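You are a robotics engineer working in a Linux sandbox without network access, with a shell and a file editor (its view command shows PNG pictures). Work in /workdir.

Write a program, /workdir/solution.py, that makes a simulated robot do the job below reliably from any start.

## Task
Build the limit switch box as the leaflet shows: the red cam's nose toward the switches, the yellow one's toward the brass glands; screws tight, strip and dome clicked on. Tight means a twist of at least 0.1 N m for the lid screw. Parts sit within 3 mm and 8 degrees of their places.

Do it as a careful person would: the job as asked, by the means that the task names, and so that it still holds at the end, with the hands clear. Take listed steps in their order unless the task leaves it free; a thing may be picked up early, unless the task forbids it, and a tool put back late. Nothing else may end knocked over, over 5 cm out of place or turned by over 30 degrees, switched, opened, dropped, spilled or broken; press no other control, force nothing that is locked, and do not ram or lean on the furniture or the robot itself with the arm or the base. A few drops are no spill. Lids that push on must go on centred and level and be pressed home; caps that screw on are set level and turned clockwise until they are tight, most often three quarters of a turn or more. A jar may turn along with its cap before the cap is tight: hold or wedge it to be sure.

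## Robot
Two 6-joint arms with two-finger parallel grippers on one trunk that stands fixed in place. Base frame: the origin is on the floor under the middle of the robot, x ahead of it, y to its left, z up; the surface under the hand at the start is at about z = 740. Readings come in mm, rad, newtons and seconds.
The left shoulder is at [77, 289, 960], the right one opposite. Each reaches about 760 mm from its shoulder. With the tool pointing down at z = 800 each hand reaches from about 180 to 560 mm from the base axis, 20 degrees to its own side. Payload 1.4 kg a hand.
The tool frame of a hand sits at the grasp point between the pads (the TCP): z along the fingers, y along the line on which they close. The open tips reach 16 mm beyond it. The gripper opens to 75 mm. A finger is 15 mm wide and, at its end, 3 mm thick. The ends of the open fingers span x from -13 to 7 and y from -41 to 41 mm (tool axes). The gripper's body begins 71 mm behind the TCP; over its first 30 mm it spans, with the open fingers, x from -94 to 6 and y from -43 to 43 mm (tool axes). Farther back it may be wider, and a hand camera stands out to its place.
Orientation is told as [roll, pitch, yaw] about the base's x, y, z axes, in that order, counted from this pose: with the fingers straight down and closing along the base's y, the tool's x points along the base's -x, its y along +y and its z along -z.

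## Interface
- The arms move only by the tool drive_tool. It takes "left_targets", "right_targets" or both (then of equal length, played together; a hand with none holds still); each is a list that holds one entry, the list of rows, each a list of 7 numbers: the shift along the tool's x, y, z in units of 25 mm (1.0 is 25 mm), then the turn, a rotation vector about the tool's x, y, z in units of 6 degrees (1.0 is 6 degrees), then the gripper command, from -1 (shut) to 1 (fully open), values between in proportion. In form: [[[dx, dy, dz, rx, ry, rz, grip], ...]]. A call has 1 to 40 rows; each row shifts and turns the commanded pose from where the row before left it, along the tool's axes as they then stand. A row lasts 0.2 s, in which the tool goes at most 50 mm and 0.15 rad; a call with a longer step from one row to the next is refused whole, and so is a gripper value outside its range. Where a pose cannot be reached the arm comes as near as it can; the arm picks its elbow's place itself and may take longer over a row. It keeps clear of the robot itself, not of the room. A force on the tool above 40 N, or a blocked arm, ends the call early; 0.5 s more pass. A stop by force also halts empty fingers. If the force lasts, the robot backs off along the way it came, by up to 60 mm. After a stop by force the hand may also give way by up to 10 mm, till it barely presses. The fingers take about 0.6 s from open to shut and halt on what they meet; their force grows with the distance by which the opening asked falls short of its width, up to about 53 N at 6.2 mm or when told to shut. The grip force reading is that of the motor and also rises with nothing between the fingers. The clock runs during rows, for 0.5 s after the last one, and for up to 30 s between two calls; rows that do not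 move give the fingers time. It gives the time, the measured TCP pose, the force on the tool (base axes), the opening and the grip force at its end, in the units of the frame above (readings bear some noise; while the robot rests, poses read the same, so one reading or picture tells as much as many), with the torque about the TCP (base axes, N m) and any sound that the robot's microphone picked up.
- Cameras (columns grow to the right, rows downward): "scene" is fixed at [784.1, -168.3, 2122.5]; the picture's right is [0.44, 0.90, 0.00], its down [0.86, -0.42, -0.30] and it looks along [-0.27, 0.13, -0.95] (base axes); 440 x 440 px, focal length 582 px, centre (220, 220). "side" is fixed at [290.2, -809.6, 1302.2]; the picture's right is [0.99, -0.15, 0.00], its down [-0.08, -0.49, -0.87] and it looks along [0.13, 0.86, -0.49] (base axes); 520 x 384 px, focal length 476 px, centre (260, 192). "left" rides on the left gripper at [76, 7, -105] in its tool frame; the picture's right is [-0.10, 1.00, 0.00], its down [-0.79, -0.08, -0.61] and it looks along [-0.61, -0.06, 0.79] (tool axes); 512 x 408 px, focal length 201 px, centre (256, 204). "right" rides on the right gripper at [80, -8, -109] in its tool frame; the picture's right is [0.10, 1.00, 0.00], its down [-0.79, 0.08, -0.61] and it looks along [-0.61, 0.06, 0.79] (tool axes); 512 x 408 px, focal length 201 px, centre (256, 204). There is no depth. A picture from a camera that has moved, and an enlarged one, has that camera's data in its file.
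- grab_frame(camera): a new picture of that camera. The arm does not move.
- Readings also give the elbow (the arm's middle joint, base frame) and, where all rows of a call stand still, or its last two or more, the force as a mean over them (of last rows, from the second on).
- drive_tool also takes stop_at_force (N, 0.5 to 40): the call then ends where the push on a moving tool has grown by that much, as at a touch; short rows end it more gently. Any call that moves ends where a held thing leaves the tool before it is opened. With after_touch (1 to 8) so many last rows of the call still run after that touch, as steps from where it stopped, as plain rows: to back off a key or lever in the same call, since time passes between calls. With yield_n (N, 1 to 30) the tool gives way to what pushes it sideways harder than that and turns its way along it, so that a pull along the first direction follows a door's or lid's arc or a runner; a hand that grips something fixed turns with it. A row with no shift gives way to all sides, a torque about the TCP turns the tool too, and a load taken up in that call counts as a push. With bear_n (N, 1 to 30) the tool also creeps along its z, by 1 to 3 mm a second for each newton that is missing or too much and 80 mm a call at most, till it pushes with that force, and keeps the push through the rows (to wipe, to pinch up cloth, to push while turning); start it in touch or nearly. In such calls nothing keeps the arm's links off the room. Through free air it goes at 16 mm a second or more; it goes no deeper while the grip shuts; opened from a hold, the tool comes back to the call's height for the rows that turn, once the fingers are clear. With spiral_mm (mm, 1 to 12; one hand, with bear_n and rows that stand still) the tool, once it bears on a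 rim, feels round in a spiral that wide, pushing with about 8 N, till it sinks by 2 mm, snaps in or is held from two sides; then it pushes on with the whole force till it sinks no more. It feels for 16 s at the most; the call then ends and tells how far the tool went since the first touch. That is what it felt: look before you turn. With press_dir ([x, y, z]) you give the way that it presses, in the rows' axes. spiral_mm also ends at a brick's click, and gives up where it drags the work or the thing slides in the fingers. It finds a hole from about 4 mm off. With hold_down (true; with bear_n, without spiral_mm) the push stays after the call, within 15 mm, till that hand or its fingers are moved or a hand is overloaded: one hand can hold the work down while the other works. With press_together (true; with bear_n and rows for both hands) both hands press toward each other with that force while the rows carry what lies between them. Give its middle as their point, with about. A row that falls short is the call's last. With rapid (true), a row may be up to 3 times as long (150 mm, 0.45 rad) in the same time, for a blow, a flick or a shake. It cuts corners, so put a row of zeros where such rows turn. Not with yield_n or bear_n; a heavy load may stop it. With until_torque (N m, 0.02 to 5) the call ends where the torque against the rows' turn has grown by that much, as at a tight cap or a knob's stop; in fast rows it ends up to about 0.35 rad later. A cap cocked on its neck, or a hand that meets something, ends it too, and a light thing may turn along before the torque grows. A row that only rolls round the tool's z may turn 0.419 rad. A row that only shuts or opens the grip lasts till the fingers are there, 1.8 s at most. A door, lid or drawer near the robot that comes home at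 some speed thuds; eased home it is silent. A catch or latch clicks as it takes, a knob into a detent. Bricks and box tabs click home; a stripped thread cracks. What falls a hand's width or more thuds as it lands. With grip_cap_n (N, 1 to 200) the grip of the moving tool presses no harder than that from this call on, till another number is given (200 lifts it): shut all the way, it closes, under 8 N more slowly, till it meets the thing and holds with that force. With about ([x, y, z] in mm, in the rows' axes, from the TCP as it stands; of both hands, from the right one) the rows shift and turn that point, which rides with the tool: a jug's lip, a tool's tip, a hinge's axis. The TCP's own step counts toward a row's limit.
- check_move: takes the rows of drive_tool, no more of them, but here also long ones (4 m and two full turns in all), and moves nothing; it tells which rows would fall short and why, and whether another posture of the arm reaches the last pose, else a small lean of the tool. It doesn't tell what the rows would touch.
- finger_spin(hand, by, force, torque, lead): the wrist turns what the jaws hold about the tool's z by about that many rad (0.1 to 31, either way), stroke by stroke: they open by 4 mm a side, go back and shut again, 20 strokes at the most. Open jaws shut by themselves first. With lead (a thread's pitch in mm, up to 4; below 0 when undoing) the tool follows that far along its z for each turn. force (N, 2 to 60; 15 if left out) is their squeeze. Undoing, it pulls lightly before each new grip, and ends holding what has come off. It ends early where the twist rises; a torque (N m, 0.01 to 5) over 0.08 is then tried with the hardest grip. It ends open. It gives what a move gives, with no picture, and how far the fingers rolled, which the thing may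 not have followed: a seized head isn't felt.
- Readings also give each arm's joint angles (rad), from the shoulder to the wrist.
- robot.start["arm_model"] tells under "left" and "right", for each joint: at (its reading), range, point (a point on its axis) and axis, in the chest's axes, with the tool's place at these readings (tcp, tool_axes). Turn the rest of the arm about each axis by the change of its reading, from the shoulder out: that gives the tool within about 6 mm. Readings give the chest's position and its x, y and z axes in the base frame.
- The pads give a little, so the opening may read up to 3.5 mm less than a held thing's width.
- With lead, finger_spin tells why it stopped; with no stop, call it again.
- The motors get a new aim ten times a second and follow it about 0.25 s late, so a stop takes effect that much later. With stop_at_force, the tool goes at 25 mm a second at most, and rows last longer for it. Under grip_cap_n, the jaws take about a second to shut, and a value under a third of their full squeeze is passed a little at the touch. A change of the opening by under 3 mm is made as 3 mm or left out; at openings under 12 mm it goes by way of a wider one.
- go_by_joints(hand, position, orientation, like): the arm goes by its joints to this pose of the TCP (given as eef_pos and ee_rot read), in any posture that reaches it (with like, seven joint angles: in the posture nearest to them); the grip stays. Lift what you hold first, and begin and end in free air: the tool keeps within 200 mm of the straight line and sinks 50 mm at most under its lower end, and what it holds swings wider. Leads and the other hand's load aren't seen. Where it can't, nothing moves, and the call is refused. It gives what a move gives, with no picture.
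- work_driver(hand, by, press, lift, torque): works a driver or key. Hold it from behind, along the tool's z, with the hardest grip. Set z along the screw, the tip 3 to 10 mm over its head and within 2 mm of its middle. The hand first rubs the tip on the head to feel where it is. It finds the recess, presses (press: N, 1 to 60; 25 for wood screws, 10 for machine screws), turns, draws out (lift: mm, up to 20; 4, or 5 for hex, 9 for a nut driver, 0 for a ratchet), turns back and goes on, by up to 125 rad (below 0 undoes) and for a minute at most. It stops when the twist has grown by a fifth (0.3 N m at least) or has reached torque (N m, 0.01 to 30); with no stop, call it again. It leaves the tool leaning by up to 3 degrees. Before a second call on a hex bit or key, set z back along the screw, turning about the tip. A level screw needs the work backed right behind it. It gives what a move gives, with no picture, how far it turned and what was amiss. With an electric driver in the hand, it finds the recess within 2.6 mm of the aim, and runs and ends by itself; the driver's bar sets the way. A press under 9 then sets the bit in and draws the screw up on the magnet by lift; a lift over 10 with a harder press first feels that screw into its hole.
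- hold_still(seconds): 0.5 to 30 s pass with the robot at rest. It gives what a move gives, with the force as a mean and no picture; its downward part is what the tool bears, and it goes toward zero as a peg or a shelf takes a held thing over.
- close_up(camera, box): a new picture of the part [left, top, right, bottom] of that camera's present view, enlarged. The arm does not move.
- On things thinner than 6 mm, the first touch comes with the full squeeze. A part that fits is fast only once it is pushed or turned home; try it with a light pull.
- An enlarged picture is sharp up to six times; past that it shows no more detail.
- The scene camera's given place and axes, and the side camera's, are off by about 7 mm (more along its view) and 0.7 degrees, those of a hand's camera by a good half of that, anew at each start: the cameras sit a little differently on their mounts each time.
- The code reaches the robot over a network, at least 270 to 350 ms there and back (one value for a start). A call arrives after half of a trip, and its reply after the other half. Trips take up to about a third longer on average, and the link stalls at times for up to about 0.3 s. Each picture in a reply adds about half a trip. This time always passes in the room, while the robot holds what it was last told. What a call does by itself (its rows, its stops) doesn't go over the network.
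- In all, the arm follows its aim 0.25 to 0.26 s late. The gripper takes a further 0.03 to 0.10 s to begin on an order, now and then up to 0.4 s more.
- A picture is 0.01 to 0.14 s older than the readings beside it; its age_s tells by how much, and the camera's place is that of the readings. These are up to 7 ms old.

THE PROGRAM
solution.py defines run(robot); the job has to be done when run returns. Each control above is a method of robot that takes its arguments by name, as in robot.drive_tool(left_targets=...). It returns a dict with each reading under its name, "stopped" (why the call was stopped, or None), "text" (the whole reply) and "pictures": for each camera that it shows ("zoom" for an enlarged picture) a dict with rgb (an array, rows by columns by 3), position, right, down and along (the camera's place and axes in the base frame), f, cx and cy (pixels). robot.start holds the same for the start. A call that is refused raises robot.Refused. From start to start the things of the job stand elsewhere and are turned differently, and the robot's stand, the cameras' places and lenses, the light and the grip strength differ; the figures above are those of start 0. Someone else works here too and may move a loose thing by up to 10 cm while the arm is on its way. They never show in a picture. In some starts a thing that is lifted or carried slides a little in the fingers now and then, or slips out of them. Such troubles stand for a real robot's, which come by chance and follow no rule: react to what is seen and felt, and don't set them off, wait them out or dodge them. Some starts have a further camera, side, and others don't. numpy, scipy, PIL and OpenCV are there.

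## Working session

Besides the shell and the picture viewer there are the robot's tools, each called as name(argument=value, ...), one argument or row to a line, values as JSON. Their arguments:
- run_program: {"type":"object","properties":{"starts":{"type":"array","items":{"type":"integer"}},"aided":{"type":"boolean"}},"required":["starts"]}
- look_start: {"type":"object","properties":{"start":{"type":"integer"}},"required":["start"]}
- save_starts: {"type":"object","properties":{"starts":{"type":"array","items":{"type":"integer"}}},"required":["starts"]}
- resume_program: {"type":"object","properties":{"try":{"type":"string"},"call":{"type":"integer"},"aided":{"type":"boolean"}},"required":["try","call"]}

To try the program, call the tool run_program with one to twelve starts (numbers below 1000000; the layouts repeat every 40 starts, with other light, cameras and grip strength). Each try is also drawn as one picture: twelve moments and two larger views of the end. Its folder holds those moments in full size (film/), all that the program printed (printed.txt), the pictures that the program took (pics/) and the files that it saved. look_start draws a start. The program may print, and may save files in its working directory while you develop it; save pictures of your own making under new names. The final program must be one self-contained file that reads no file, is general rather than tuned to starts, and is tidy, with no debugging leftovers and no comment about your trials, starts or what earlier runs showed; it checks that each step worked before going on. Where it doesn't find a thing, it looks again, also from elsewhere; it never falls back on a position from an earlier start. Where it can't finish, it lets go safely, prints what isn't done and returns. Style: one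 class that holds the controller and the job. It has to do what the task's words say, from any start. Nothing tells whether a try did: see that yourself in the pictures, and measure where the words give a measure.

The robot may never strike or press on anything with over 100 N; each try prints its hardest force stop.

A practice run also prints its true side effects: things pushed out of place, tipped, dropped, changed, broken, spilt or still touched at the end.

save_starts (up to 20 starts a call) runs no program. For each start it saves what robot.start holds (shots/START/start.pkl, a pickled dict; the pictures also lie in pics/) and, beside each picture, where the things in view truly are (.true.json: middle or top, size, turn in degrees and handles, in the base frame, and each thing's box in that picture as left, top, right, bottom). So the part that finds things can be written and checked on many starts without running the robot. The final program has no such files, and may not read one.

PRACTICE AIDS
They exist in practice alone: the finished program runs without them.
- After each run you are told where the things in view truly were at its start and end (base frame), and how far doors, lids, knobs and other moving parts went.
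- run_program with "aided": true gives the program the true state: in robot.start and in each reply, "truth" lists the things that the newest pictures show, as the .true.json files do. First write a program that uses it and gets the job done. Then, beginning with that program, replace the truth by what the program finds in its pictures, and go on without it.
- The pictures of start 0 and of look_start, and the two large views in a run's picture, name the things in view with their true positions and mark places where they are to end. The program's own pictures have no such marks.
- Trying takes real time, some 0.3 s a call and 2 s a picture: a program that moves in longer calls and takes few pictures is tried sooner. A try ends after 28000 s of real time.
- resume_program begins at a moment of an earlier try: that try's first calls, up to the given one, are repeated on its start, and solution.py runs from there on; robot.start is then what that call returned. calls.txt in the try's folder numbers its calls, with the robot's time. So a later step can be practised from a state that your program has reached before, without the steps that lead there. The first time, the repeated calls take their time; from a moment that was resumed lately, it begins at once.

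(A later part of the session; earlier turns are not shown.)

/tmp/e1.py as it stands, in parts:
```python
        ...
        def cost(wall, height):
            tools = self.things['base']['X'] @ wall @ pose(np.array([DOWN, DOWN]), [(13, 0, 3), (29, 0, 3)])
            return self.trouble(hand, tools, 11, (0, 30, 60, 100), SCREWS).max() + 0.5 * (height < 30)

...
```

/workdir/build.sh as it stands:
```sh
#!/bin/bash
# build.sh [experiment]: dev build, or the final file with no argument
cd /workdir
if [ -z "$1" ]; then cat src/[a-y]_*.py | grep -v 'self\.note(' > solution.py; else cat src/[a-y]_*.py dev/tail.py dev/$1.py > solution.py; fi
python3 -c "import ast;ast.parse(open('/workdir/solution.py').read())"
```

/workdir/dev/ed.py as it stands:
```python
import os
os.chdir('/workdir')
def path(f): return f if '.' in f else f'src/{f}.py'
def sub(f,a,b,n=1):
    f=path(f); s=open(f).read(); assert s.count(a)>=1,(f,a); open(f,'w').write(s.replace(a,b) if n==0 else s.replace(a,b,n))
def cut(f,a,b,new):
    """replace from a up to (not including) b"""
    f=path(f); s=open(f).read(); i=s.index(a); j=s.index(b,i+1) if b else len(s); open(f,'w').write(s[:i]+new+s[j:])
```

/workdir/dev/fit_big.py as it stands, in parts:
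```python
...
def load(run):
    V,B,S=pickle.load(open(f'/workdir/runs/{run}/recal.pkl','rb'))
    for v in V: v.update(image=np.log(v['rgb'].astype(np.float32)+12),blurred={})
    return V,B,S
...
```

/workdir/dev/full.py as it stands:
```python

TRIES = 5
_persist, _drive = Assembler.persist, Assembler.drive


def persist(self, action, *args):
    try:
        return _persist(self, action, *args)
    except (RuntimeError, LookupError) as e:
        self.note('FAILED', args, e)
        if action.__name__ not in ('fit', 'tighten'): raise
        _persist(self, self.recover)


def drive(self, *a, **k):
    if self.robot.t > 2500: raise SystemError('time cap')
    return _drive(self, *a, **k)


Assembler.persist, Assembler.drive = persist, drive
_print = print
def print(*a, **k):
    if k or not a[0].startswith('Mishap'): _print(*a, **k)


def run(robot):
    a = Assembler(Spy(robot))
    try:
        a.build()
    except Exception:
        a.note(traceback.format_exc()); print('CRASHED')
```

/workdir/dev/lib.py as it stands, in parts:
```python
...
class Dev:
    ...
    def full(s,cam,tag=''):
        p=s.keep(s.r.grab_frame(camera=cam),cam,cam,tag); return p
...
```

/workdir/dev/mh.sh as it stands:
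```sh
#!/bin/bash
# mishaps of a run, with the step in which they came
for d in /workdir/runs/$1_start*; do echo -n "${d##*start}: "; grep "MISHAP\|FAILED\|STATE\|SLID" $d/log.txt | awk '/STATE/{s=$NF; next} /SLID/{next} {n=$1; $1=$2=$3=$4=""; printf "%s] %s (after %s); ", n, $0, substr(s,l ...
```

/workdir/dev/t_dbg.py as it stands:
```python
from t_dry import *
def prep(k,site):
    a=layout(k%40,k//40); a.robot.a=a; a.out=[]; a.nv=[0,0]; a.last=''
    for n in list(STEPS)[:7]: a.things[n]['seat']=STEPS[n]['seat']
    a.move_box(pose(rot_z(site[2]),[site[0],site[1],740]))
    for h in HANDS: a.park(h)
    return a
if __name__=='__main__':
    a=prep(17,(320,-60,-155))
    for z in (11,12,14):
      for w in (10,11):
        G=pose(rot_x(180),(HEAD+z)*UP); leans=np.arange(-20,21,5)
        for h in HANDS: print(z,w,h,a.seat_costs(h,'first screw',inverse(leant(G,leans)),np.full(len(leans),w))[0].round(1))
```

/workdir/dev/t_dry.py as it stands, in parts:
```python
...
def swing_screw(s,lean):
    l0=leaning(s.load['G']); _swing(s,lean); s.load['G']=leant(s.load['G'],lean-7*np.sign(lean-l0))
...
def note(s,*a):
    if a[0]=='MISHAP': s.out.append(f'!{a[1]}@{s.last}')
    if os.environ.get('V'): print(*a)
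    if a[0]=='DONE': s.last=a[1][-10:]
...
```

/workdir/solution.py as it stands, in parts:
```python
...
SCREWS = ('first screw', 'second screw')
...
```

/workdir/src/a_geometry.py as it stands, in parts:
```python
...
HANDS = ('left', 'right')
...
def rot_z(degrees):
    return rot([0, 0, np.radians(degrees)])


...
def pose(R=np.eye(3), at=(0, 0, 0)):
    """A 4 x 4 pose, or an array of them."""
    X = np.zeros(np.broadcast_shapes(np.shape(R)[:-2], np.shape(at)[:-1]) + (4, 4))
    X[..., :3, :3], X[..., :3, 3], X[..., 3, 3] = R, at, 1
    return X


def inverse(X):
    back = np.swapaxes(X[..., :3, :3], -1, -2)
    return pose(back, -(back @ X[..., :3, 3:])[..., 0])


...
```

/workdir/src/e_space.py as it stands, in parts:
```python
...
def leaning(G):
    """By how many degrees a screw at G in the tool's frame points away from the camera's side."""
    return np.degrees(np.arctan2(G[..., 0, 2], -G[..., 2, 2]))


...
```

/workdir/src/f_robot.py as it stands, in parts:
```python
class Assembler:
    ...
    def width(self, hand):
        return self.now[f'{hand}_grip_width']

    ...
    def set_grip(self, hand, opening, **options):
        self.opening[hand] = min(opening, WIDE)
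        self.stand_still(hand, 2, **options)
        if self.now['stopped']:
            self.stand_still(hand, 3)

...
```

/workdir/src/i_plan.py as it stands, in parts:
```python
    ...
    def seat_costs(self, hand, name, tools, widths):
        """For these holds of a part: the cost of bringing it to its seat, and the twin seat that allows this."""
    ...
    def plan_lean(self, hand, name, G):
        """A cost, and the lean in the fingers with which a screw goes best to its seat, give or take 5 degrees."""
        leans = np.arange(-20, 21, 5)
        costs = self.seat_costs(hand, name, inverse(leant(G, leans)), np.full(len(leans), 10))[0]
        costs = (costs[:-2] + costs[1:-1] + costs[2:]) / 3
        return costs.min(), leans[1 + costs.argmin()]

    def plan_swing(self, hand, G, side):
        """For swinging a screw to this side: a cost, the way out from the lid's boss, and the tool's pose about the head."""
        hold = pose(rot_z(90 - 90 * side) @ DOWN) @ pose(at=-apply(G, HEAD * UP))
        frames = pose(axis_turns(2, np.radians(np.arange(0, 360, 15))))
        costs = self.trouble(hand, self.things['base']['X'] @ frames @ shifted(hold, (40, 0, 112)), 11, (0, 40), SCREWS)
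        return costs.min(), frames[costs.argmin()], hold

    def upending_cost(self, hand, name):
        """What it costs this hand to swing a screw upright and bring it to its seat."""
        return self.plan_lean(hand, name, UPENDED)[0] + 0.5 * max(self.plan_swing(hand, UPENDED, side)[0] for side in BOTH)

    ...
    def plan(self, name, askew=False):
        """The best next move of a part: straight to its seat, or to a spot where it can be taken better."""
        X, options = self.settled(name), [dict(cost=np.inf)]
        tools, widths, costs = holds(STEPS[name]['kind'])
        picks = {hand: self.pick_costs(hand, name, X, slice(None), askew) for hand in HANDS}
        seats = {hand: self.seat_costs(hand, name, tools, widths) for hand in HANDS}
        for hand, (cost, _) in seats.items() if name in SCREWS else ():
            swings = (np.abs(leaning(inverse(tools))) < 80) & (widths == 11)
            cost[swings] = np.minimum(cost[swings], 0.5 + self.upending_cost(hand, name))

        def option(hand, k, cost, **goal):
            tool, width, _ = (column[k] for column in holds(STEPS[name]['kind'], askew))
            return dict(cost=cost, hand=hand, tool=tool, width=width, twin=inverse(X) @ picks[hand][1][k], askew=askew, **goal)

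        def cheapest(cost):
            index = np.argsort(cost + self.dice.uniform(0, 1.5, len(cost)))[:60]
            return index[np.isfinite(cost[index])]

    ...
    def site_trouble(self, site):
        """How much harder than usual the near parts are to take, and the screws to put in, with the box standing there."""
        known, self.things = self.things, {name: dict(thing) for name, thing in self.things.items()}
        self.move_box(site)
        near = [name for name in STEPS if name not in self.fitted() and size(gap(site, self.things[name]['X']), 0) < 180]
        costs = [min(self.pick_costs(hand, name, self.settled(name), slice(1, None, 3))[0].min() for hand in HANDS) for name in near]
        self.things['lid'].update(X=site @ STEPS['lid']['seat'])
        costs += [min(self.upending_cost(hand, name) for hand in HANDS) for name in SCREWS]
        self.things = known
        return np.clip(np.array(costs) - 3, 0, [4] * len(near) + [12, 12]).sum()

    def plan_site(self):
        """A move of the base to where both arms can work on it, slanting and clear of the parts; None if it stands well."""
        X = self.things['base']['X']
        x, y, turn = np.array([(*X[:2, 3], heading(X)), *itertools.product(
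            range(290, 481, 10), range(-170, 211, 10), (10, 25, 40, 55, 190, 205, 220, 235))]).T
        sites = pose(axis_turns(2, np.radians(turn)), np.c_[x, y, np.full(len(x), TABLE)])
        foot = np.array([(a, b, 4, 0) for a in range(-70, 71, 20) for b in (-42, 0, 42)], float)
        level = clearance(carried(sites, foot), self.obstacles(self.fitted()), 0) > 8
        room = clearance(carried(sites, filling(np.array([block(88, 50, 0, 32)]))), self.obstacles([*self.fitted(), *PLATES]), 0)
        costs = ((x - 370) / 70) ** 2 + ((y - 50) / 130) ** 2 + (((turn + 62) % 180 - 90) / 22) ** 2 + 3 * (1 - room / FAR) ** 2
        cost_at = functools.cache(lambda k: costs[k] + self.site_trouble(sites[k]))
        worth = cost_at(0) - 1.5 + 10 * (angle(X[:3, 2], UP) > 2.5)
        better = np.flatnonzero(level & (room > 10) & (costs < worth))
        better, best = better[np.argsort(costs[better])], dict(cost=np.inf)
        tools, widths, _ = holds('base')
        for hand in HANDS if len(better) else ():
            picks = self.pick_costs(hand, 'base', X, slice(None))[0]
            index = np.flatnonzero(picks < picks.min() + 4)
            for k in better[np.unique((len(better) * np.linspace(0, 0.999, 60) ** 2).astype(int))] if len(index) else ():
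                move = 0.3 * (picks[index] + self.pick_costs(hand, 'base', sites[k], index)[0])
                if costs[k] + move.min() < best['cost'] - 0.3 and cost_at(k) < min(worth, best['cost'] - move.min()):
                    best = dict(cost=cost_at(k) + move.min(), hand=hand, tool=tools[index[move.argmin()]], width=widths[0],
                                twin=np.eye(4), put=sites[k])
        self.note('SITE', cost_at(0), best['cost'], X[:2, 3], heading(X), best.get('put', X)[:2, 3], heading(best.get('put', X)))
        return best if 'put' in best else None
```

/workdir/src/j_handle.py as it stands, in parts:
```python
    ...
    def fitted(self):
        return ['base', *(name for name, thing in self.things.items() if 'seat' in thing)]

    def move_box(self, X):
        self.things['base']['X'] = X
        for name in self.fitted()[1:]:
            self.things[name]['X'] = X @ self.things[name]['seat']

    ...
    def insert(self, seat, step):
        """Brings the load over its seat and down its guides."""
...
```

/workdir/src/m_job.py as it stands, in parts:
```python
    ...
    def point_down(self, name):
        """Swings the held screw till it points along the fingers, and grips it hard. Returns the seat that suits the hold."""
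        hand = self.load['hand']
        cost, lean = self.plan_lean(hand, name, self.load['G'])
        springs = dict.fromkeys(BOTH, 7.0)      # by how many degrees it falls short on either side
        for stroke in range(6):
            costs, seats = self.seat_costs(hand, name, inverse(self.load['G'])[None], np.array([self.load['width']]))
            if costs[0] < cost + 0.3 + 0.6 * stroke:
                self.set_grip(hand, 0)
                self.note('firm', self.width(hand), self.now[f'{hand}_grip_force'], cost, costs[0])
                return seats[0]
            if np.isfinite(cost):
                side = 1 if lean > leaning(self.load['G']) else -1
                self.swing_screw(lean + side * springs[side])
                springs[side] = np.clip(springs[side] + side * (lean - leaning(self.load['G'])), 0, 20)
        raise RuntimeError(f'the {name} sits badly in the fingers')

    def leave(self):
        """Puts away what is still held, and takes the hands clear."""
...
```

```bash
cd /workdir/dev; cat > e_tmp.py <<'EOF'
from ed import *
cut('m_job',"        for stroke in range(6):","        raise RuntimeError(f'the {name} sits badly","""        for stroke in range(6):
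            side = 1 if lean > leaning(self.load['G']) else -1
            costs, seats = self.seat_costs(hand, name, inverse(self.load['G'])[None], np.array([self.load['width']]))
            swung = cost + 0.3 * self.plan_swing(hand, self.load['G'], side)[0]
            if costs[0] < swung + 0.3 + 0.6 * stroke:
                self.set_grip(hand, 0)
                self.note('firm', self.width(hand), self.now[f'{hand}_grip_force'], cost, costs[0])
                return seats[0]
            if np.isinf(swung):
                break
            self.swing_screw(lean + side * springs[side])
            springs[side] = np.clip(springs[side] + side * (lean - leaning(self.load['G'])), 0, 20)
""")
sub('i_plan',"np.full(len(leans), 10))[0]","np.full(len(leans), 11))[0]")
sub('i_plan',"""            swings = (np.abs(leaning(inverse(tools))) < 80) & (widths == 11)
            cost[swings] = np.minimum(cost[swings], 0.5 + self.upending_cost(hand, name))
""","""            swings, upending = (np.abs(leaning(inverse(tools))) < 80) & (widths == 11), self.upending_cost(hand, name)
            cost[:] = np.minimum(cost + min(0.5 * upending, 5), np.where(swings, 0.5 + upending, np.inf))
""")
EOF
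python3 e_tmp.py; export OMP_NUM_THREADS=1 OPENBLAS_NUM_THREADS=1; cat > /tmp/a.py <<'EOF'
import sys; sys.path.insert(0,'/workdir/dev')
from t_dbg import *
a=prep(68,(420,90,-155))
for n in list(a.things):
    if n not in a.fitted() and n not in SCREWS: del a.things[n]
for yaw in (10,25,40,55):
  print('yaw',yaw)
  for x in (300,320,340,360,400,440,480):
    row=''
    for y in (-160,-80,0,80,160):
        a.move_box(pose(rot_z(yaw),[x,y,740]))
        row+=' | '+' '.join(f"{a.upending_cost(h,n):4.1f}" for n in SCREWS for h in HANDS)
    print(x,row)
EOF
python3 /tmp/a.py
```

```text
yaw 10
300  |  inf  1.5  inf  inf |  1.7  1.5  inf  inf |  1.5  1.6  inf  inf |  1.3  inf  inf  inf |  1.3  inf  inf  inf
320  |  inf  1.5  inf  inf |  2.3  1.5  inf  inf |  1.6  2.0  inf  inf |  1.3  inf  inf  inf |  1.3  inf  inf  inf
340  |  inf  1.6  inf  inf |  inf  1.7  inf  inf |  1.6  4.2  inf  inf |  1.4  inf  inf  inf |  1.3  inf  inf  inf
360  |  inf  1.7  inf  inf |  inf  2.2  2.7  1.6 |  1.8  inf  1.6  1.5 |  1.6  inf  1.6  2.1 |  1.3  inf  1.6  inf
400  |  inf  3.0  inf  inf |  inf  4.3  inf  1.9 |  inf  inf  1.6  1.6 |  2.1  inf  1.6  inf |  1.6  inf  1.6  inf
440  |  inf  4.6  inf  inf |  inf  inf  inf  inf |  inf  inf  2.0  2.3 |  inf  inf  1.6  inf |  4.2  inf  1.7  inf
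480  |  inf  inf  inf  inf |  inf  inf  inf  inf |  inf  inf  inf  inf |  inf  inf  1.8  inf |  inf  inf  1.8  inf
yaw 25
300  |  inf  1.5  inf  inf |  1.7  1.6  inf  inf |  1.3  2.9  inf  inf |  1.3  inf  inf  inf |  1.3  inf  inf  inf
320  |  inf  1.6  inf  inf |  1.7  1.9  inf  inf |  1.4  4.1  inf  inf |  1.3  inf  inf  inf |  1.3  inf  inf  inf
340  |  inf  1.8  inf  inf |  1.9  2.5  3.9  inf |  1.6  4.6  1.6  inf |  1.3  inf  1.6  inf |  1.3  inf  1.6  inf
360  |  inf  2.3  inf  inf |  2.5  3.7  3.2  inf |  1.6  inf  1.6  inf |  1.4  inf  1.6  2.4 |  1.3  inf  1.6  inf
400  |  inf  3.7  inf  inf |  inf  4.6  inf  inf |  1.9  inf  1.6  inf |  1.6  inf  1.6  inf |  1.5  inf  1.6  inf
440  |  inf  inf  inf  inf |  inf  inf  inf  inf |  inf  inf  2.2  inf |  4.6  inf  1.6  inf |  1.9  inf  1.6  inf
480  |  inf  inf  inf  inf |  inf  inf  inf  inf |  inf  inf  inf  inf |  inf  inf  1.8  inf |  inf  inf  1.6  inf
yaw 40
300  |  inf  1.5  inf  inf |  1.6  2.0  inf  inf |  1.3  4.0  inf  inf |  1.3  inf  inf  inf |  1.3  inf  1.6  inf
320  |  inf  1.5  inf  inf |  1.8  2.5  4.2  inf |  1.3  4.3  1.7  inf |  1.3  inf  1.6  inf |  1.3  inf  1.6  inf
340  |  inf  1.6  inf  inf |  1.9  2.9  4.0  inf |  1.4  inf  1.5  inf |  1.3  inf  1.6  inf |  1.3  inf  1.6  inf
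360  |  inf  1.7  inf  inf |  2.1  3.8  1.8  inf |  1.6  inf  1.6  inf |  1.3  inf  1.6  inf |  1.3  inf  1.6  inf
400  |  inf  2.7  inf  inf |  inf  4.6  inf  inf |  1.6  inf  1.9  inf |  1.5  inf  1.6  inf |  1.3  inf  1.6  inf
440  |  inf  4.4  inf  inf |  inf  inf  inf  inf |  2.4  inf  2.3  inf |  1.6  inf  1.6  inf |  1.6  inf  1.6  inf
480  |  inf  inf  inf  inf |  inf  inf  inf  inf |  inf  inf  inf  inf |  inf  inf  2.0  inf |  2.2  inf  1.6  inf
yaw 55
300  |  inf  1.5  inf  1.5 |  1.3  1.7  4.6  inf |  1.3  4.1  2.6  inf |  1.3  inf  1.6  inf |  1.3  inf  1.6  inf
320  |  inf  1.5  inf  1.5 |  1.4  1.9  4.8  inf |  1.3  4.3  2.3  inf |  1.3  inf  1.6  inf |  1.3  inf  1.3  inf
340  |  inf  1.5  inf  1.5 |  1.7  2.3  3.0  inf |  1.3  inf  1.3  inf |  1.3  inf  1.3  inf |  1.3  inf  1.4  inf
360  |  inf  1.5  inf  1.5 |  2.3  2.8  inf  inf |  1.3  inf  1.3  inf |  1.3  inf  1.3  inf |  1.3  inf  1.5  inf
400  |  inf  1.7  inf  1.5 |  inf  4.4  inf  2.0 |  1.7  inf  1.3  inf |  1.3  inf  1.4  inf |  1.3  inf  1.6  inf
440  |  inf  4.1  inf  1.5 |  inf  inf  inf  1.9 |  2.2  inf  1.8  inf |  1.7  inf  1.7  inf |  1.4  inf  1.6  inf
480  |  inf  inf  inf  1.5 |  inf  inf  inf  2.1 |  inf  inf  inf  inf |  2.0  inf  2.1  inf |  1.6  inf  1.7  inf
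```

```bash
cd /workdir/dev; cat > e_tmp.py <<'EOF'
from ed import *
sub('i_plan',"costs += [min(self.upending_cost(hand, name) for hand in HANDS) for name in SCREWS]","costs += [2 * min(self.upending_cost(hand, name) for hand in HANDS) - 1 for name in SCREWS]")
sub('i_plan',"((x - 370) / 70) ** 2 + ((y - 50) / 130) ** 2","((x - 375) / 70) ** 2 + ((y - 60) / 130) ** 2")
sub('dev/full.py',"TRIES = 5\n","")
sub('dev/full.py',"self.robot.t > 2500","self.robot.t > 3600")
EOF
python3 e_tmp.py; export OMP_NUM_THREADS=1 OPENBLAS_NUM_THREADS=1; cd ..; ./build.sh; cd dev; nohup python3 t_dry.py 17 36 68 1 72 $(seq 0 2 34) > /tmp/dryA.txt 2>&1 &
nohup python3 t_dry.py $(seq 43 2 79) 38 > /tmp/dryB.txt 2>&1 &
sleep 560; cut -c1-300 /tmp/dryA.txt /tmp/dryB.txt
```

```text
17 cells21 The box is built. vant [64, 0] calls 405 1132s cpu 82s
36 cells21 The box is built. vant [62, 0] calls 412 1199s cpu 51s
68 cells21 The box is built. vant [62, 0] calls 401 1111s cpu 73s
1 cells21 !the second screw sits badly in the fingers@irst screw The box is built. vant [65, 0] calls 411 1146s cpu 33s
72 cells21 The box is built. vant [64, 0] calls 411 1154s cpu 44s
0 cells21 The box is built. vant [62, 0] calls 383 1068s cpu 30s
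2 cells21 The box is built. vant [62, 0] calls 387 1089s cpu 41s
4 cells21 The box is built. vant [62, 0] calls 406 1141s cpu 40s
6 cells21 The box is built. vant [62, 0] calls 387 1077s cpu 31s
8 cells21 The box is built. vant [66, 0] calls 432 1183s cpu 40s
10 cells21 The box is built. vant [62, 0] calls 388 1101s cpu 43s
43 cells21 The box is built. vant [66, 0] calls 433 1220s cpu 47s
45 cells21 The box is built. vant [64, 0] calls 433 1221s cpu 59s
47 cells21 The box is built. vant [64, 0] calls 404 1119s cpu 29s
49 cells21 The box is built. vant [62, 0] calls 390 1117s cpu 30s
51 cells21 The box is built. vant [66, 0] calls 407 1122s cpu 30s
53 cells21 The box is built. vant [62, 0] calls 387 1083s cpu 32s
55 cells21 The box is built. vant [74, 0] calls 518 1412s cpu 86s
57 cells21 The box is built. vant [64, 0] calls 411 1154s cpu 132s
59 cells21 The box is built. vant [62, 0] calls 385 1088s cpu 39s
61 cells21 The box is built. vant [62, 0] calls 380 1050s cpu 31s
63 cells21 The box is built. vant [60, 0] calls 362 996s cpu 26s
```

```bash
cd /workdir; pgrep -f t_dry.py | xargs -r renice -n 19 -p >/dev/null; df -h /workdir | tail -1; du -sh runs; ./build.sh full
```

```text
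/dev/vda        252G   12G   70G  15% /
9.9G	runs
xargs: failed to run command ‘renice’: No such file or directory
```

run_program(
  starts=[80,81,82,83,84,85,87,88,89,90,91,92],
)

```text
start 80: the simulator could not run this start; take another

start 81: the program ran to its end; ended at 1988 s after 893 calls; force stops 0; side effects: none; picture: runs/042_start81/film.png
truly, at the start (base frame, mm): switch box base middle [440.0, 34.0, 796.0], turned 177.0 degrees; micro switch middle [344.0, 360.0, 757.0], turned -106.0 degrees; micro switch middle [378.0, 284.0, 753.0], turned -96.0 degrees; switch spacer middle [339.0, 117.0, 743.0], turned -87.0 degrees; red cam middle [255.0, 314.0, 748.0], turned -84.0 degrees; yellow cam middle [489.0, 257.0, 748.0], turned -59.0 degrees; switch box lid middle [522.0, -235.0, 775.0], turned 4.0 degrees; beacon drum middle [431.0, -139.0, 760.0], turned -72.0 degrees; terminal strip middle [410.0, 374.0, 756.0], turned -46.0 degrees; lid screw middle [303.0, 33.0, 744.0], turned -149.0 degrees; lid screw middle [237.0, 42.0, 744.0], turned -163.0 degrees; clear dome middle [315.0, -259.0, 755.0], turned 124.0 degrees; electric cross screwdriver middle [524.0, 348.0, 899.0], turned -87.0 degrees; way bar (green end pushed in: it drives in; red: o middle [520.0, 348.0, 848.0], slid to 5.0 (shut -5.0, open 5.0); electric cross screwdriver shaft middle [525.0, 349.0, 795.0], turned to 0.0 degrees (shut 0.0, open 360.0); leaflet middle [726.0, 114.0, 873.0], turned -94.0 degrees
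truly, at the end (base frame, mm): switch box base middle [416.0, 65.0, 796.0], turned -155.0 degrees; micro switch middle [446.0, 76.0, 785.0], turned -155.0 degrees; micro switch middle [446.0, 76.0, 801.0], turned -155.0 degrees; switch spacer middle [448.0, 77.0, 793.0], turned 25.0 degrees; red cam middle [419.0, 64.0, 788.0], turned 24.0 degrees; yellow cam middle [416.0, 65.0, 804.0], turned 115.0 degrees; switch box lid middle [417.0, 62.0, 816.0], turned 25.0 degrees; beacon drum middle [417.0, 62.0, 853.0], turned -155.0 degrees; terminal strip middle [385.0, 48.0, 788.0], turned -155.0 degrees; lid screw middle [488.0, 95.0, 788.0], turned -33.0 degrees; lid screw middle [346.0, 30.0, 788.0], turned -35.0 degrees; clear dome middle [417.0, 62.0, 856.0], turned -55.0 degrees; electric cross screwdriver middle [528.0, 349.0, 899.0], turned -87.0 degrees; way bar (green end pushed in: it drives in; red: o middle [522.0, 348.0, 849.0], slid to 5.0 (shut -5.0, open 5.0)
truly, parts that move: way bar (green end pushed in: it drives in; red: o slides from -5 (shut) to 5 (open) mm: 5 at the start, 5 to 5 on the way, 5 at the end; electric cross screwdriver shaft turns from 0 (shut) to 360 (open) degrees: 0 at the start, -3856 to 0 on the way, -3856 at the end
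The box is built.

start 82: the program ran to its end; ended at 1780 s after 826 calls; force stops 0; side effects: none; picture: runs/042_start82/film.png
truly, at the start (base frame, mm): switch box base middle [431.0, 76.0, 796.0], turned -80.0 degrees; micro switch middle [282.0, 413.0, 759.0], turned -88.0 degrees; micro switch middle [293.0, 305.0, 759.0], turned -74.0 degrees; switch spacer middle [366.0, 419.0, 751.0], turned 77.0 degrees; red cam middle [237.0, 199.0, 748.0], turned 53.0 degrees; yellow cam middle [405.0, 200.0, 748.0], turned 139.0 degrees; switch box lid middle [449.0, -308.0, 773.0], turned -123.0 degrees; beacon drum middle [600.0, -185.0, 752.0], turned 13.0 degrees; terminal strip middle [362.0, 352.0, 756.0], turned -95.0 degrees; lid screw middle [513.0, 149.0, 744.0], turned -154.0 degrees; lid screw middle [295.0, -105.0, 744.0], turned -66.0 degrees; clear dome middle [304.0, 39.0, 755.0], turned -61.0 degrees; electric cross screwdriver middle [482.0, 359.0, 899.0], turned -83.0 degrees; way bar (green end pushed in: it drives in; red: o middle [477.0, 358.0, 848.0], slid to 5.0 (shut -5.0, open 5.0); electric cross screwdriver shaft middle [483.0, 359.0, 795.0], turned to 0.0 degrees (shut 0.0, open 360.0); leaflet middle [696.0, 135.0, 873.0], turned -75.0 degrees
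truly, at the end (base frame, mm): switch box base middle [439.0, 42.0, 796.0], turned -140.0 degrees; micro switch middle [465.0, 61.0, 801.0], turned -139.0 degrees; micro switch middle [466.0, 61.0, 785.0], turned -140.0 degrees; switch spacer middle [468.0, 63.0, 793.0], turned -140.0 degrees; red cam middle [443.0, 42.0, 788.0], turned 40.0 degrees; yellow cam middle [439.0, 43.0, 804.0], turned 130.0 degrees; switch box lid middle [440.0, 40.0, 816.0], turned -140.0 degrees; beacon drum middle [441.0, 41.0, 853.0], turned 39.0 degrees; terminal strip middle [414.0, 18.0, 788.0], turned -140.0 degrees; lid screw middle [501.0, 90.0, 788.0], turned 12.0 degrees; lid screw middle [381.0, -9.0, 788.0], turned 97.0 degrees; clear dome middle [440.0, 40.0, 856.0], turned -3.0 degrees; electric cross screwdriver middle [483.0, 361.0, 899.0], turned -83.0 degrees; way bar (green end pushed in: it drives in; red: o middle [478.0, 360.0, 848.0], slid to 5.0 (shut -5.0, open 5.0)
truly, parts that move: way bar (green end pushed in: it drives in; red: o slides from -5 (shut) to 5 (open) mm: 5 at the start, 5 to 5 on the way, 5 at the end; electric cross screwdriver shaft turns from 0 (shut) to 360 (open) degrees: 0 at the start, -3903.2 to 0 on the way, -3903.2 at the end
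The box is built.

start 83: the program ran to its end; ended at 2448 s after 1099 calls; force stops 0; side effects: none; picture: runs/042_start83/film.png
truly, at the start (base frame, mm): switch box base middle [312.0, -62.0, 796.0], turned 15.0 degrees; micro switch middle [369.0, 256.0, 753.0], turned -81.0 degrees; micro switch middle [397.0, 184.0, 753.0], turned -68.0 degrees; switch spacer middle [221.0, 296.0, 743.0], turned -67.0 degrees; red cam middle [419.0, 64.0, 748.0], turned -125.0 degrees; yellow cam middle [485.0, 323.0, 748.0], turned -21.0 degrees; switch box lid middle [505.0, -345.0, 776.0], turned -34.0 degrees; beacon drum middle [446.0, -185.0, 760.0], turned 1.0 degrees; terminal strip middle [474.0, 408.0, 748.0], turned -23.0 degrees; lid screw middle [355.0, -421.0, 744.0], turned 124.0 degrees; lid screw middle [257.0, -409.0, 744.0], turned -87.0 degrees; clear dome middle [243.0, -319.0, 755.0], turned -41.0 degrees; electric cross screwdriver middle [508.0, 229.0, 899.0], turned -90.0 degrees; way bar (green end pushed in: it drives in; red: o middle [504.0, 229.0, 848.0], slid to 5.0 (shut -5.0, open 5.0); electric cross screwdriver shaft middle [509.0, 229.0, 795.0], turned to 0.0 degrees (shut 0.0, open 360.0); leaflet middle [679.0, 75.0, 873.0], turned -95.0 degrees
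truly, at the end (base frame, mm): switch box base middle [371.0, -48.0, 796.0], turned -155.0 degrees; micro switch middle [401.0, -37.0, 801.0], turned -155.0 degrees; micro switch middle [401.0, -37.0, 785.0], turned -154.0 degrees; switch spacer middle [403.0, -36.0, 793.0], turned -155.0 degrees; red cam middle [374.0, -49.0, 788.0], turned 25.0 degrees; yellow cam middle [371.0, -48.0, 804.0], turned 115.0 degrees; switch box lid middle [372.0, -51.0, 816.0], turned 25.0 degrees; beacon drum middle [372.0, -51.0, 853.0], turned 27.0 degrees; terminal strip middle [340.0, -66.0, 788.0], turned -155.0 degrees; lid screw middle [301.0, -84.0, 788.0], turned 141.0 degrees; lid screw middle [442.0, -17.0, 788.0], turned -30.0 degrees; clear dome middle [372.0, -51.0, 856.0], turned 169.0 degrees
truly, parts that move: way bar (green end pushed in: it drives in; red: o slides from -5 (shut) to 5 (open) mm: 5 at the start, 5 to 5 on the way, 5 at the end; electric cross screwdriver shaft turns from 0 (shut) to 360 (open) degrees: 0 at the start, -3842 to 0 on the way, -3842 at the end
The box is built.

start 84: the program ran to its end; ended at 2069 s after 935 calls; force stops 0; side effects: none; picture: runs/042_start84/film.png
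truly, at the start (base frame, mm): switch box base middle [398.0, -56.0, 796.0], turned -97.0 degrees; micro switch middle [394.0, 237.0, 753.0], turned -76.0 degrees; micro switch middle [358.0, 171.0, 753.0], turned -77.0 degrees; switch spacer middle [490.0, -44.0, 743.0], turned 177.0 degrees; red cam middle [470.0, 84.0, 748.0], turned 76.0 degrees; yellow cam middle [224.0, 205.0, 748.0], turned -94.0 degrees; switch box lid middle [466.0, -426.0, 774.0], turned -51.0 degrees; beacon drum middle [283.0, -341.0, 760.0], turned 5.0 degrees; terminal strip middle [304.0, -11.0, 748.0], turned 179.0 degrees; lid screw middle [374.0, -271.0, 752.0], turned 113.0 degrees; clear dome middle [266.0, -181.0, 759.0], turned -139.0 degrees; electric cross screwdriver middle [502.0, 198.0, 899.0], turned -93.0 degrees; way bar (green end pushed in: it drives in; red: o middle [498.0, 198.0, 848.0], slid to 5.0 (shut -5.0, open 5.0); electric cross screwdriver shaft middle [503.0, 198.0, 795.0], turned to 0.0 degrees (shut 0.0, open 360.0); leaflet middle [649.0, 59.0, 873.0], turned -95.0 degrees
truly, at the end (base frame, mm): switch box base middle [355.0, 31.0, 796.0], turned -157.0 degrees; micro switch middle [385.0, 41.0, 801.0], turned -157.0 degrees; micro switch middle [386.0, 41.0, 785.0], turned -157.0 degrees; switch spacer middle [389.0, 42.0, 793.0], turned -156.0 degrees; red cam middle [359.0, 29.0, 788.0], turned 23.0 degrees; yellow cam middle [355.0, 31.0, 804.0], turned 113.0 degrees; switch box lid middle [357.0, 28.0, 816.0], turned 23.0 degrees; beacon drum middle [356.0, 28.0, 853.0], turned -157.0 degrees; terminal strip middle [324.0, 15.0, 788.0], turned 23.0 degrees; lid screw middle [428.0, 59.0, 788.0], turned -36.0 degrees; lid screw middle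 [285.0, -2.0, 788.0], turned -148.0 degrees; clear dome middle [357.0, 28.0, 856.0], turned -46.0 degrees
truly, parts that move: way bar (green end pushed in: it drives in; red: o slides from -5 (shut) to 5 (open) mm: 5 at the start, 5 to 5 on the way, 5 at the end; electric cross screwdriver shaft turns from 0 (shut) to 360 (open) degrees: 0 at the start, -3926.6 to 0 on the way, -3926.6 at the end
The box is built.

start 85: the program ran to its end; ended at 2006 s after 892 calls; force stops 0; side effects: none; picture: runs/042_start85/film.png
truly, at the start (base frame, mm): switch box base middle [514.0, -165.0, 796.0], turned -50.0 degrees; micro switch middle [486.0, 153.0, 753.0], turned -111.0 degrees; micro switch middle [481.0, 93.0, 753.0], turned -116.0 degrees; switch spacer middle [613.0, 298.0, 743.0], turned 2.0 degrees; red cam middle [326.0, 85.0, 748.0], turned 161.0 degrees; yellow cam middle [338.0, 228.0, 748.0], turned -133.0 degrees; switch box lid middle [504.0, -409.0, 777.0], turned -108.0 degrees; beacon drum middle [374.0, -14.0, 752.0], turned -109.0 degrees; terminal strip middle [315.0, -219.0, 748.0], turned 81.0 degrees; lid screw middle [311.0, -281.0, 744.0], turned -129.0 degrees; lid screw middle [364.0, -507.0, 744.0], turned -174.0 degrees; clear dome middle [314.0, -443.0, 755.0], turned -118.0 degrees; electric cross screwdriver middle [618.0, 122.0, 899.0], turned -97.0 degrees; way bar (green end pushed in: it drives in; red: o middle [614.0, 122.0, 848.0], slid to 5.0 (shut -5.0, open 5.0)
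truly, at the end (base frame, mm): switch box base middle [399.0, -105.0, 796.0], turned 10.0 degrees; micro switch middle [367.0, -107.0, 785.0], turned 10.0 degrees; micro switch middle [367.0, -107.0, 801.0], turned 10.0 degrees; switch spacer middle [364.0, -108.0, 793.0], turned 9.0 degrees; red cam middle [396.0, -102.0, 788.0], turned -171.0 degrees; yellow cam middle [399.0, -105.0, 804.0], turned -80.0 degrees; switch box lid middle [398.0, -103.0, 816.0], turned -171.0 degrees; beacon drum middle [398.0, -102.0, 853.0], turned -170.0 degrees; terminal strip middle [433.0, -96.0, 788.0], turned 10.0 degrees; lid screw middle [475.0, -89.0, 788.0], turned -140.0 degrees; lid screw middle [321.0, -115.0, 788.0], turned -122.0 degrees; clear dome middle [398.0, -103.0, 856.0], turned -29.0 degrees
truly, parts that move: way bar (green end pushed in: it drives in; red: o slides from -5 (shut) to 5 (open) mm: 5 at the start, 5 to 5 on the way, 5 at the end; electric cross screwdriver shaft turns from 0 (shut) to 360 (open) degrees: 0 at the start, -3918 to 0 on the way, -3918 at the end
The box is built.

start 87: the program ran to its end; ended at 1962 s after 905 calls; force stops 0; side effects: none; picture: runs/042_start87/film.png
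truly, at the start (base frame, mm): switch box base middle [474.0, 44.0, 796.0], turned -20.0 degrees; micro switch middle [458.0, 238.0, 753.0], turned -77.0 degrees; micro switch middle [469.0, 164.0, 753.0], turned -96.0 degrees; switch spacer middle [448.0, 284.0, 751.0], turned 180.0 degrees; red cam middle [540.0, 385.0, 748.0], turned -159.0 degrees; yellow cam middle [338.0, 244.0, 748.0], turned 111.0 degrees; switch box lid middle [528.0, -357.0, 777.0], turned -94.0 degrees; beacon drum middle [443.0, -164.0, 756.0], turned 49.0 degrees; terminal strip middle [427.0, -75.0, 748.0], turned -59.0 degrees; lid screw middle [691.0, -312.0, 744.0], turned 52.0 degrees; lid screw middle [452.0, -430.0, 744.0], turned -77.0 degrees; clear dome middle [369.0, -338.0, 755.0], turned -14.0 degrees; electric cross screwdriver middle [620.0, 220.0, 899.0], turned -89.0 degrees; way bar (green end pushed in: it drives in; red: o middle [615.0, 219.0, 848.0], slid to 5.0 (shut -5.0, open 5.0)
truly, at the end (base frame, mm): switch box base middle [377.0, 29.0, 796.0], turned 24.0 degrees; micro switch middle [347.0, 18.0, 801.0], turned 23.0 degrees; micro switch middle [347.0, 18.0, 785.0], turned 25.0 degrees; switch spacer middle [344.0, 17.0, 793.0], turned -156.0 degrees; red cam middle [373.0, 30.0, 788.0], turned -156.0 degrees; yellow cam middle [377.0, 28.0, 804.0], turned -66.0 degrees; switch box lid middle [376.0, 31.0, 816.0], turned 24.0 degrees; beacon drum middle [376.0, 31.0, 853.0], turned 25.0 degrees; terminal strip middle [408.0, 46.0, 788.0], turned -155.0 degrees; lid screw middle [305.0, -1.0, 788.0], turned -22.0 degrees; lid screw middle [447.0, 64.0, 788.0], turned 128.0 degrees; clear dome middle [376.0, 31.0, 856.0], turned -175.0 degrees
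truly, parts that move: way bar (green end pushed in: it drives in; red: o slides from -5 (shut) to 5 (open) mm: 5 at the start, 5 to 5 on the way, 5 at the end; electric cross screwdriver shaft turns from 0 (shut) to 360 (open) degrees: 0 at the start, -3934.2 to 0 on the way, -3934.1 at the end
The box is built.

start 88: the program ran to its end; ended at 2313 s after 1088 calls; force stops 0; side effects: none; picture: runs/042_start88/film.png
truly, at the start (base frame, mm): switch box base middle [451.0, -67.0, 796.0], turned 175.0 degrees; micro switch middle [447.0, 114.0, 753.0], turned -73.0 degrees; micro switch middle [386.0, 84.0, 754.0], turned -86.0 degrees; switch spacer middle [425.0, 316.0, 743.0], turned 131.0 degrees; red cam middle [429.0, 167.0, 756.0], turned -178.0 degrees; yellow cam middle [613.0, 24.0, 748.0], turned -21.0 degrees; switch box lid middle [509.0, -469.0, 774.0], turned 26.0 degrees; beacon drum middle [388.0, -187.0, 752.0], turned 15.0 degrees; terminal strip middle [674.0, 167.0, 748.0], turned -127.0 degrees; lid screw middle [266.0, -407.0, 744.0], turned 75.0 degrees; clear dome middle [279.0, -236.0, 755.0], turned 173.0 degrees; electric cross screwdriver middle [579.0, 118.0, 899.0], turned -95.0 degrees; way bar (green end pushed in: it drives in; red: o middle [574.0, 119.0, 848.0], slid to 5.0 (shut -5.0, open 5.0)
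truly, at the end (base frame, mm): switch box base middle [371.0, -52.0, 796.0], turned -157.0 degrees; micro switch middle [401.0, -43.0, 801.0], turned -157.0 degrees; micro switch middle [401.0, -43.0, 785.0], turned -157.0 degrees; switch spacer middle [404.0, -41.0, 793.0], turned 23.0 degrees; red cam middle [375.0, -54.0, 788.0], turned 23.0 degrees; switch box lid middle [372.0, -55.0, 816.0], turned 24.0 degrees; beacon drum middle [372.0, -55.0, 853.0], turned 23.0 degrees; lid screw middle [300.0, -86.0, 788.0], turned 118.0 degrees; lid screw middle [444.0, -24.0, 788.0], turned -21.0 degrees; clear dome middle [372.0, -55.0, 856.0], turned 19.0 degrees
truly, parts that move: way bar (green end pushed in: it drives in; red: o slides from -5 (shut) to 5 (open) mm: 5 at the start, 5 to 5 on the way, 5 at the end; electric cross screwdriver shaft turns from 0 (shut) to 360 (open) degrees: 0 at the start, -3900.7 to 0 on the way, -3900.7 at the end
The box is built.

start 89: the program ran to its end; ended at 3606 s after 1634 calls; force stops 0; side effects: sb lid on the floor; sb screw0 on the floor; picture: runs/042_start89/film.png
truly, at the start (base frame, mm): switch box base middle [575.0, 198.0, 796.0], turned -177.0 degrees; micro switch middle [516.0, 319.0, 753.0], turned -103.0 degrees; micro switch middle [453.0, 354.0, 759.0], turned -104.0 degrees; switch spacer middle [409.0, 55.0, 743.0], turned 107.0 degrees; red cam middle [537.0, 394.0, 756.0], turned 92.0 degrees; yellow cam middle [341.0, 499.0, 748.0], turned -161.0 degrees; switch box lid middle [471.0, -265.0, 774.0], turned -178.0 degrees; beacon drum middle [351.0, 89.0, 752.0], turned 6.0 degrees; terminal strip middle [439.0, 515.0, 748.0], turned -153.0 degrees; lid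 screw middle [707.0, -270.0, 744.0], turned 83.0 degrees; lid screw middle [741.0, -111.0, 744.0], turned -137.0 degrees; clear dome middle [544.0, 17.0, 755.0], turned 124.0 degrees; electric cross screwdriver middle [640.0, 351.0, 899.0], turned -86.0 degrees; way bar (green end pushed in: it drives in; red: o middle [635.0, 350.0, 848.0], slid to 5.0 (shut -5.0, open 5.0); electric cross screwdriver shaft middle [641.0, 351.0, 795.0], turned to 0.0 degrees (shut 0.0, open 360.0)
truly, at the end (base frame, mm): 
truly, parts that move: way bar (green end pushed in: it drives in; red: o slides from -5 (shut) to 5 (open) mm: 5 at the start, 5 to 5 on the way, 5 at the end; electric cross screwdriver shaft turns from 0 (shut) to 360 (open) degrees: 0 at the start, 0 to 0 on the way, 0 at the end
CRASHED

start 90: the simulator could not run this start; take another

start 91: the program ran to its end; ended at 2032 s after 949 calls; force stops 0; side effects: none; picture: runs/042_start91/film.png
truly, at the start (base frame, mm): switch box base middle [357.0, 132.0, 796.0], turned 4.0 degrees; micro switch middle [444.0, 360.0, 753.0], turned -115.0 degrees; micro switch middle [444.0, 285.0, 753.0], turned -111.0 degrees; switch spacer middle [481.0, 82.0, 743.0], turned -112.0 degrees; red cam middle [654.0, 378.0, 748.0], turned 46.0 degrees; yellow cam middle [461.0, 234.0, 756.0], turned 150.0 degrees; switch box lid middle [506.0, -290.0, 777.0], turned -100.0 degrees; beacon drum middle [256.0, -138.0, 752.0], turned -49.0 degrees; terminal strip middle [602.0, 73.0, 748.0], turned -49.0 degrees; lid screw middle [511.0, 39.0, 744.0], turned 61.0 degrees; lid screw middle [591.0, -99.0, 744.0], turned -152.0 degrees; clear dome middle [287.0, 23.0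, 755.0], turned 80.0 degrees; electric cross screwdriver middle [595.0, 279.0, 899.0], turned -96.0 degrees; way bar (green end pushed in: it drives in; red: o middle [590.0, 280.0, 848.0], slid to 5.0 (shut -5.0, open 5.0); electric cross screwdriver shaft middle [595.0, 279.0, 795.0], turned to 0.0 degrees (shut 0.0, open 360.0)
truly, at the end (base frame, mm): switch box base middle [358.0, 133.0, 796.0], turned 4.0 degrees; micro switch middle [327.0, 133.0, 785.0], turned 4.0 degrees; micro switch middle [326.0, 133.0, 801.0], turned 4.0 degrees; switch spacer middle [323.0, 133.0, 793.0], turned -176.0 degrees; red cam middle [355.0, 135.0, 788.0], turned -176.0 degrees; yellow cam middle [358.0, 132.0, 804.0], turned -86.0 degrees; switch box lid middle [358.0, 135.0, 816.0], turned 4.0 degrees; beacon drum middle [358.0, 135.0, 853.0], turned 4.0 degrees; terminal strip middle [393.0, 137.0, 788.0], turned -176.0 degrees; lid screw middle [280.0, 130.0, 788.0], turned 139.0 degrees; lid screw middle [436.0, 140.0, 788.0], turned -56.0 degrees; clear dome middle [358.0, 135.0, 856.0], turned -21.0 degrees
truly, parts that move: way bar (green end pushed in: it drives in; red: o slides from -5 (shut) to 5 (open) mm: 5 at the start, 5 to 5 on the way, 5 at the end; electric cross screwdriver shaft turns from 0 (shut) to 360 (open) degrees: 0 at the start, -3953.7 to 0 on the way, -3953.7 at the end
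The box is built.

start 92: the simulator could not run this start; take another
```

```bash
cd /workdir/dev; cut -c1-300 /tmp/dryA.txt /tmp/dryB.txt | grep -v "^[0-9]* cells21 The box is built"; ls ../runs | tail -12 | tr '\n' ' '; W=1500 ./mh.sh 042; for s in 80 90 92; do ls ../runs/042_start$s; tail -3 ../runs/042_start$s/log.txt; done
```

```text
1 cells21 !the second screw sits badly in the fingers@irst screw The box is built. vant [65, 0] calls 411 1146s cpu 33s
67 no driver in view
042_start80 042_start81 042_start82 042_start83 042_start84 042_start85 042_start87 042_start88 042_start89 042_start90 042_start91 042_start92 80: 
81: [268] upper switch is not where it was (after spacer); [564] second screw sits badly in fingers (after first_screw); [669] right hand slid off lid (after second_screw); 
82: 
83: [492] lid slipped out of fingers (after of_the_driver); [908] dome is not where it was (after drum); [1010] dome did not click home (after drum); 
84: [204] lower switch is not where it was (after _within_reach); 
85: [516] right hand did not get where it should (after lid); 
87: 
88: [1016] dome did not click home (after drum); 
89: [619] lid did not go down (after of_the_driver); [662] box is not where it was (after of_the_driver); [806] ('lid',) lid was not found (after of_the_driver); [937] first screw sits badly in fingers (after lid); [1052] first screw sits badly in fingers (after lid); [1168] first screw sits badly in fingers (after lid); [1285] first screw sits badly in fingers (after lid); [1402] first screw sits badly in fingers (after lid); [1584] ('first screw',) first screw was not found (after lid); [1588] no grip reaches second screw (after first_screw); [1596] no grip reaches second screw (after first_screw); [1604] no grip reaches second screw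 (after first_screw); [1612] no grip reaches second screw (after first_screw); [1620] no grip reaches second screw (after first_screw); [1628] no grip reaches second screw (after first_screw); 
90: 
91: [456] strip did not click home (after yellow_cam); [779] right hand slid off lid (after e_first_screw); 
92: 
log.txt
pics
printed.txt
solution.py
state_find_the_base.pkl
state_find_the_driver.pkl
views
[121 209s cpu15] candidates dome [(1.06, array([ 448., -134.])), (0.18, array([338., 354.])), (0.15, array([339., 160.])), (0.14, array([ 391., -347.])), (0.12, array([472., 359.]))]
[125 217s cpu17] inspect dome 0.83 [ 441.84 -131.94  755.54] 91.58 12.62
[125 217s cpu17] candidates strip [(0.84, array([277.,  22.]))]
log.txt
pics
printed.txt
solution.py
state_find_the_base.pkl
state_find_the_driver.pkl
views
[117 218s cpu13] flat rib plate 0.98 [480.84 129.72 736.22] -5.18
[117 218s cpu13] flat tube plate 0.76 [ 486.12 -382.26  738.4 ] -5.2
[117 218s cpu14] candidates lid [(1.35, array([ 541., -390.])), (0.32, array([192.,  14.])), (0.29, array([214., 276.])), (0.27, array([ 192., -270.])), (0.1, array([ 525., -461.]))]
log.txt
pics
printed.txt
solution.py
state_find_the_base.pkl
state_find_the_driver.pkl
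views
[70 136s cpu11] misses [0.62 0.86 0.72 0.68 0.55 0.57] [2.27 2.07 2.65 2.39 1.7  2.15]
[74 143s cpu11] inspect driver in its stand 1.09 [509.05 221.45 850.91] 0.25 0.17
[74 143s cpu11] STATE find_the_driver
```

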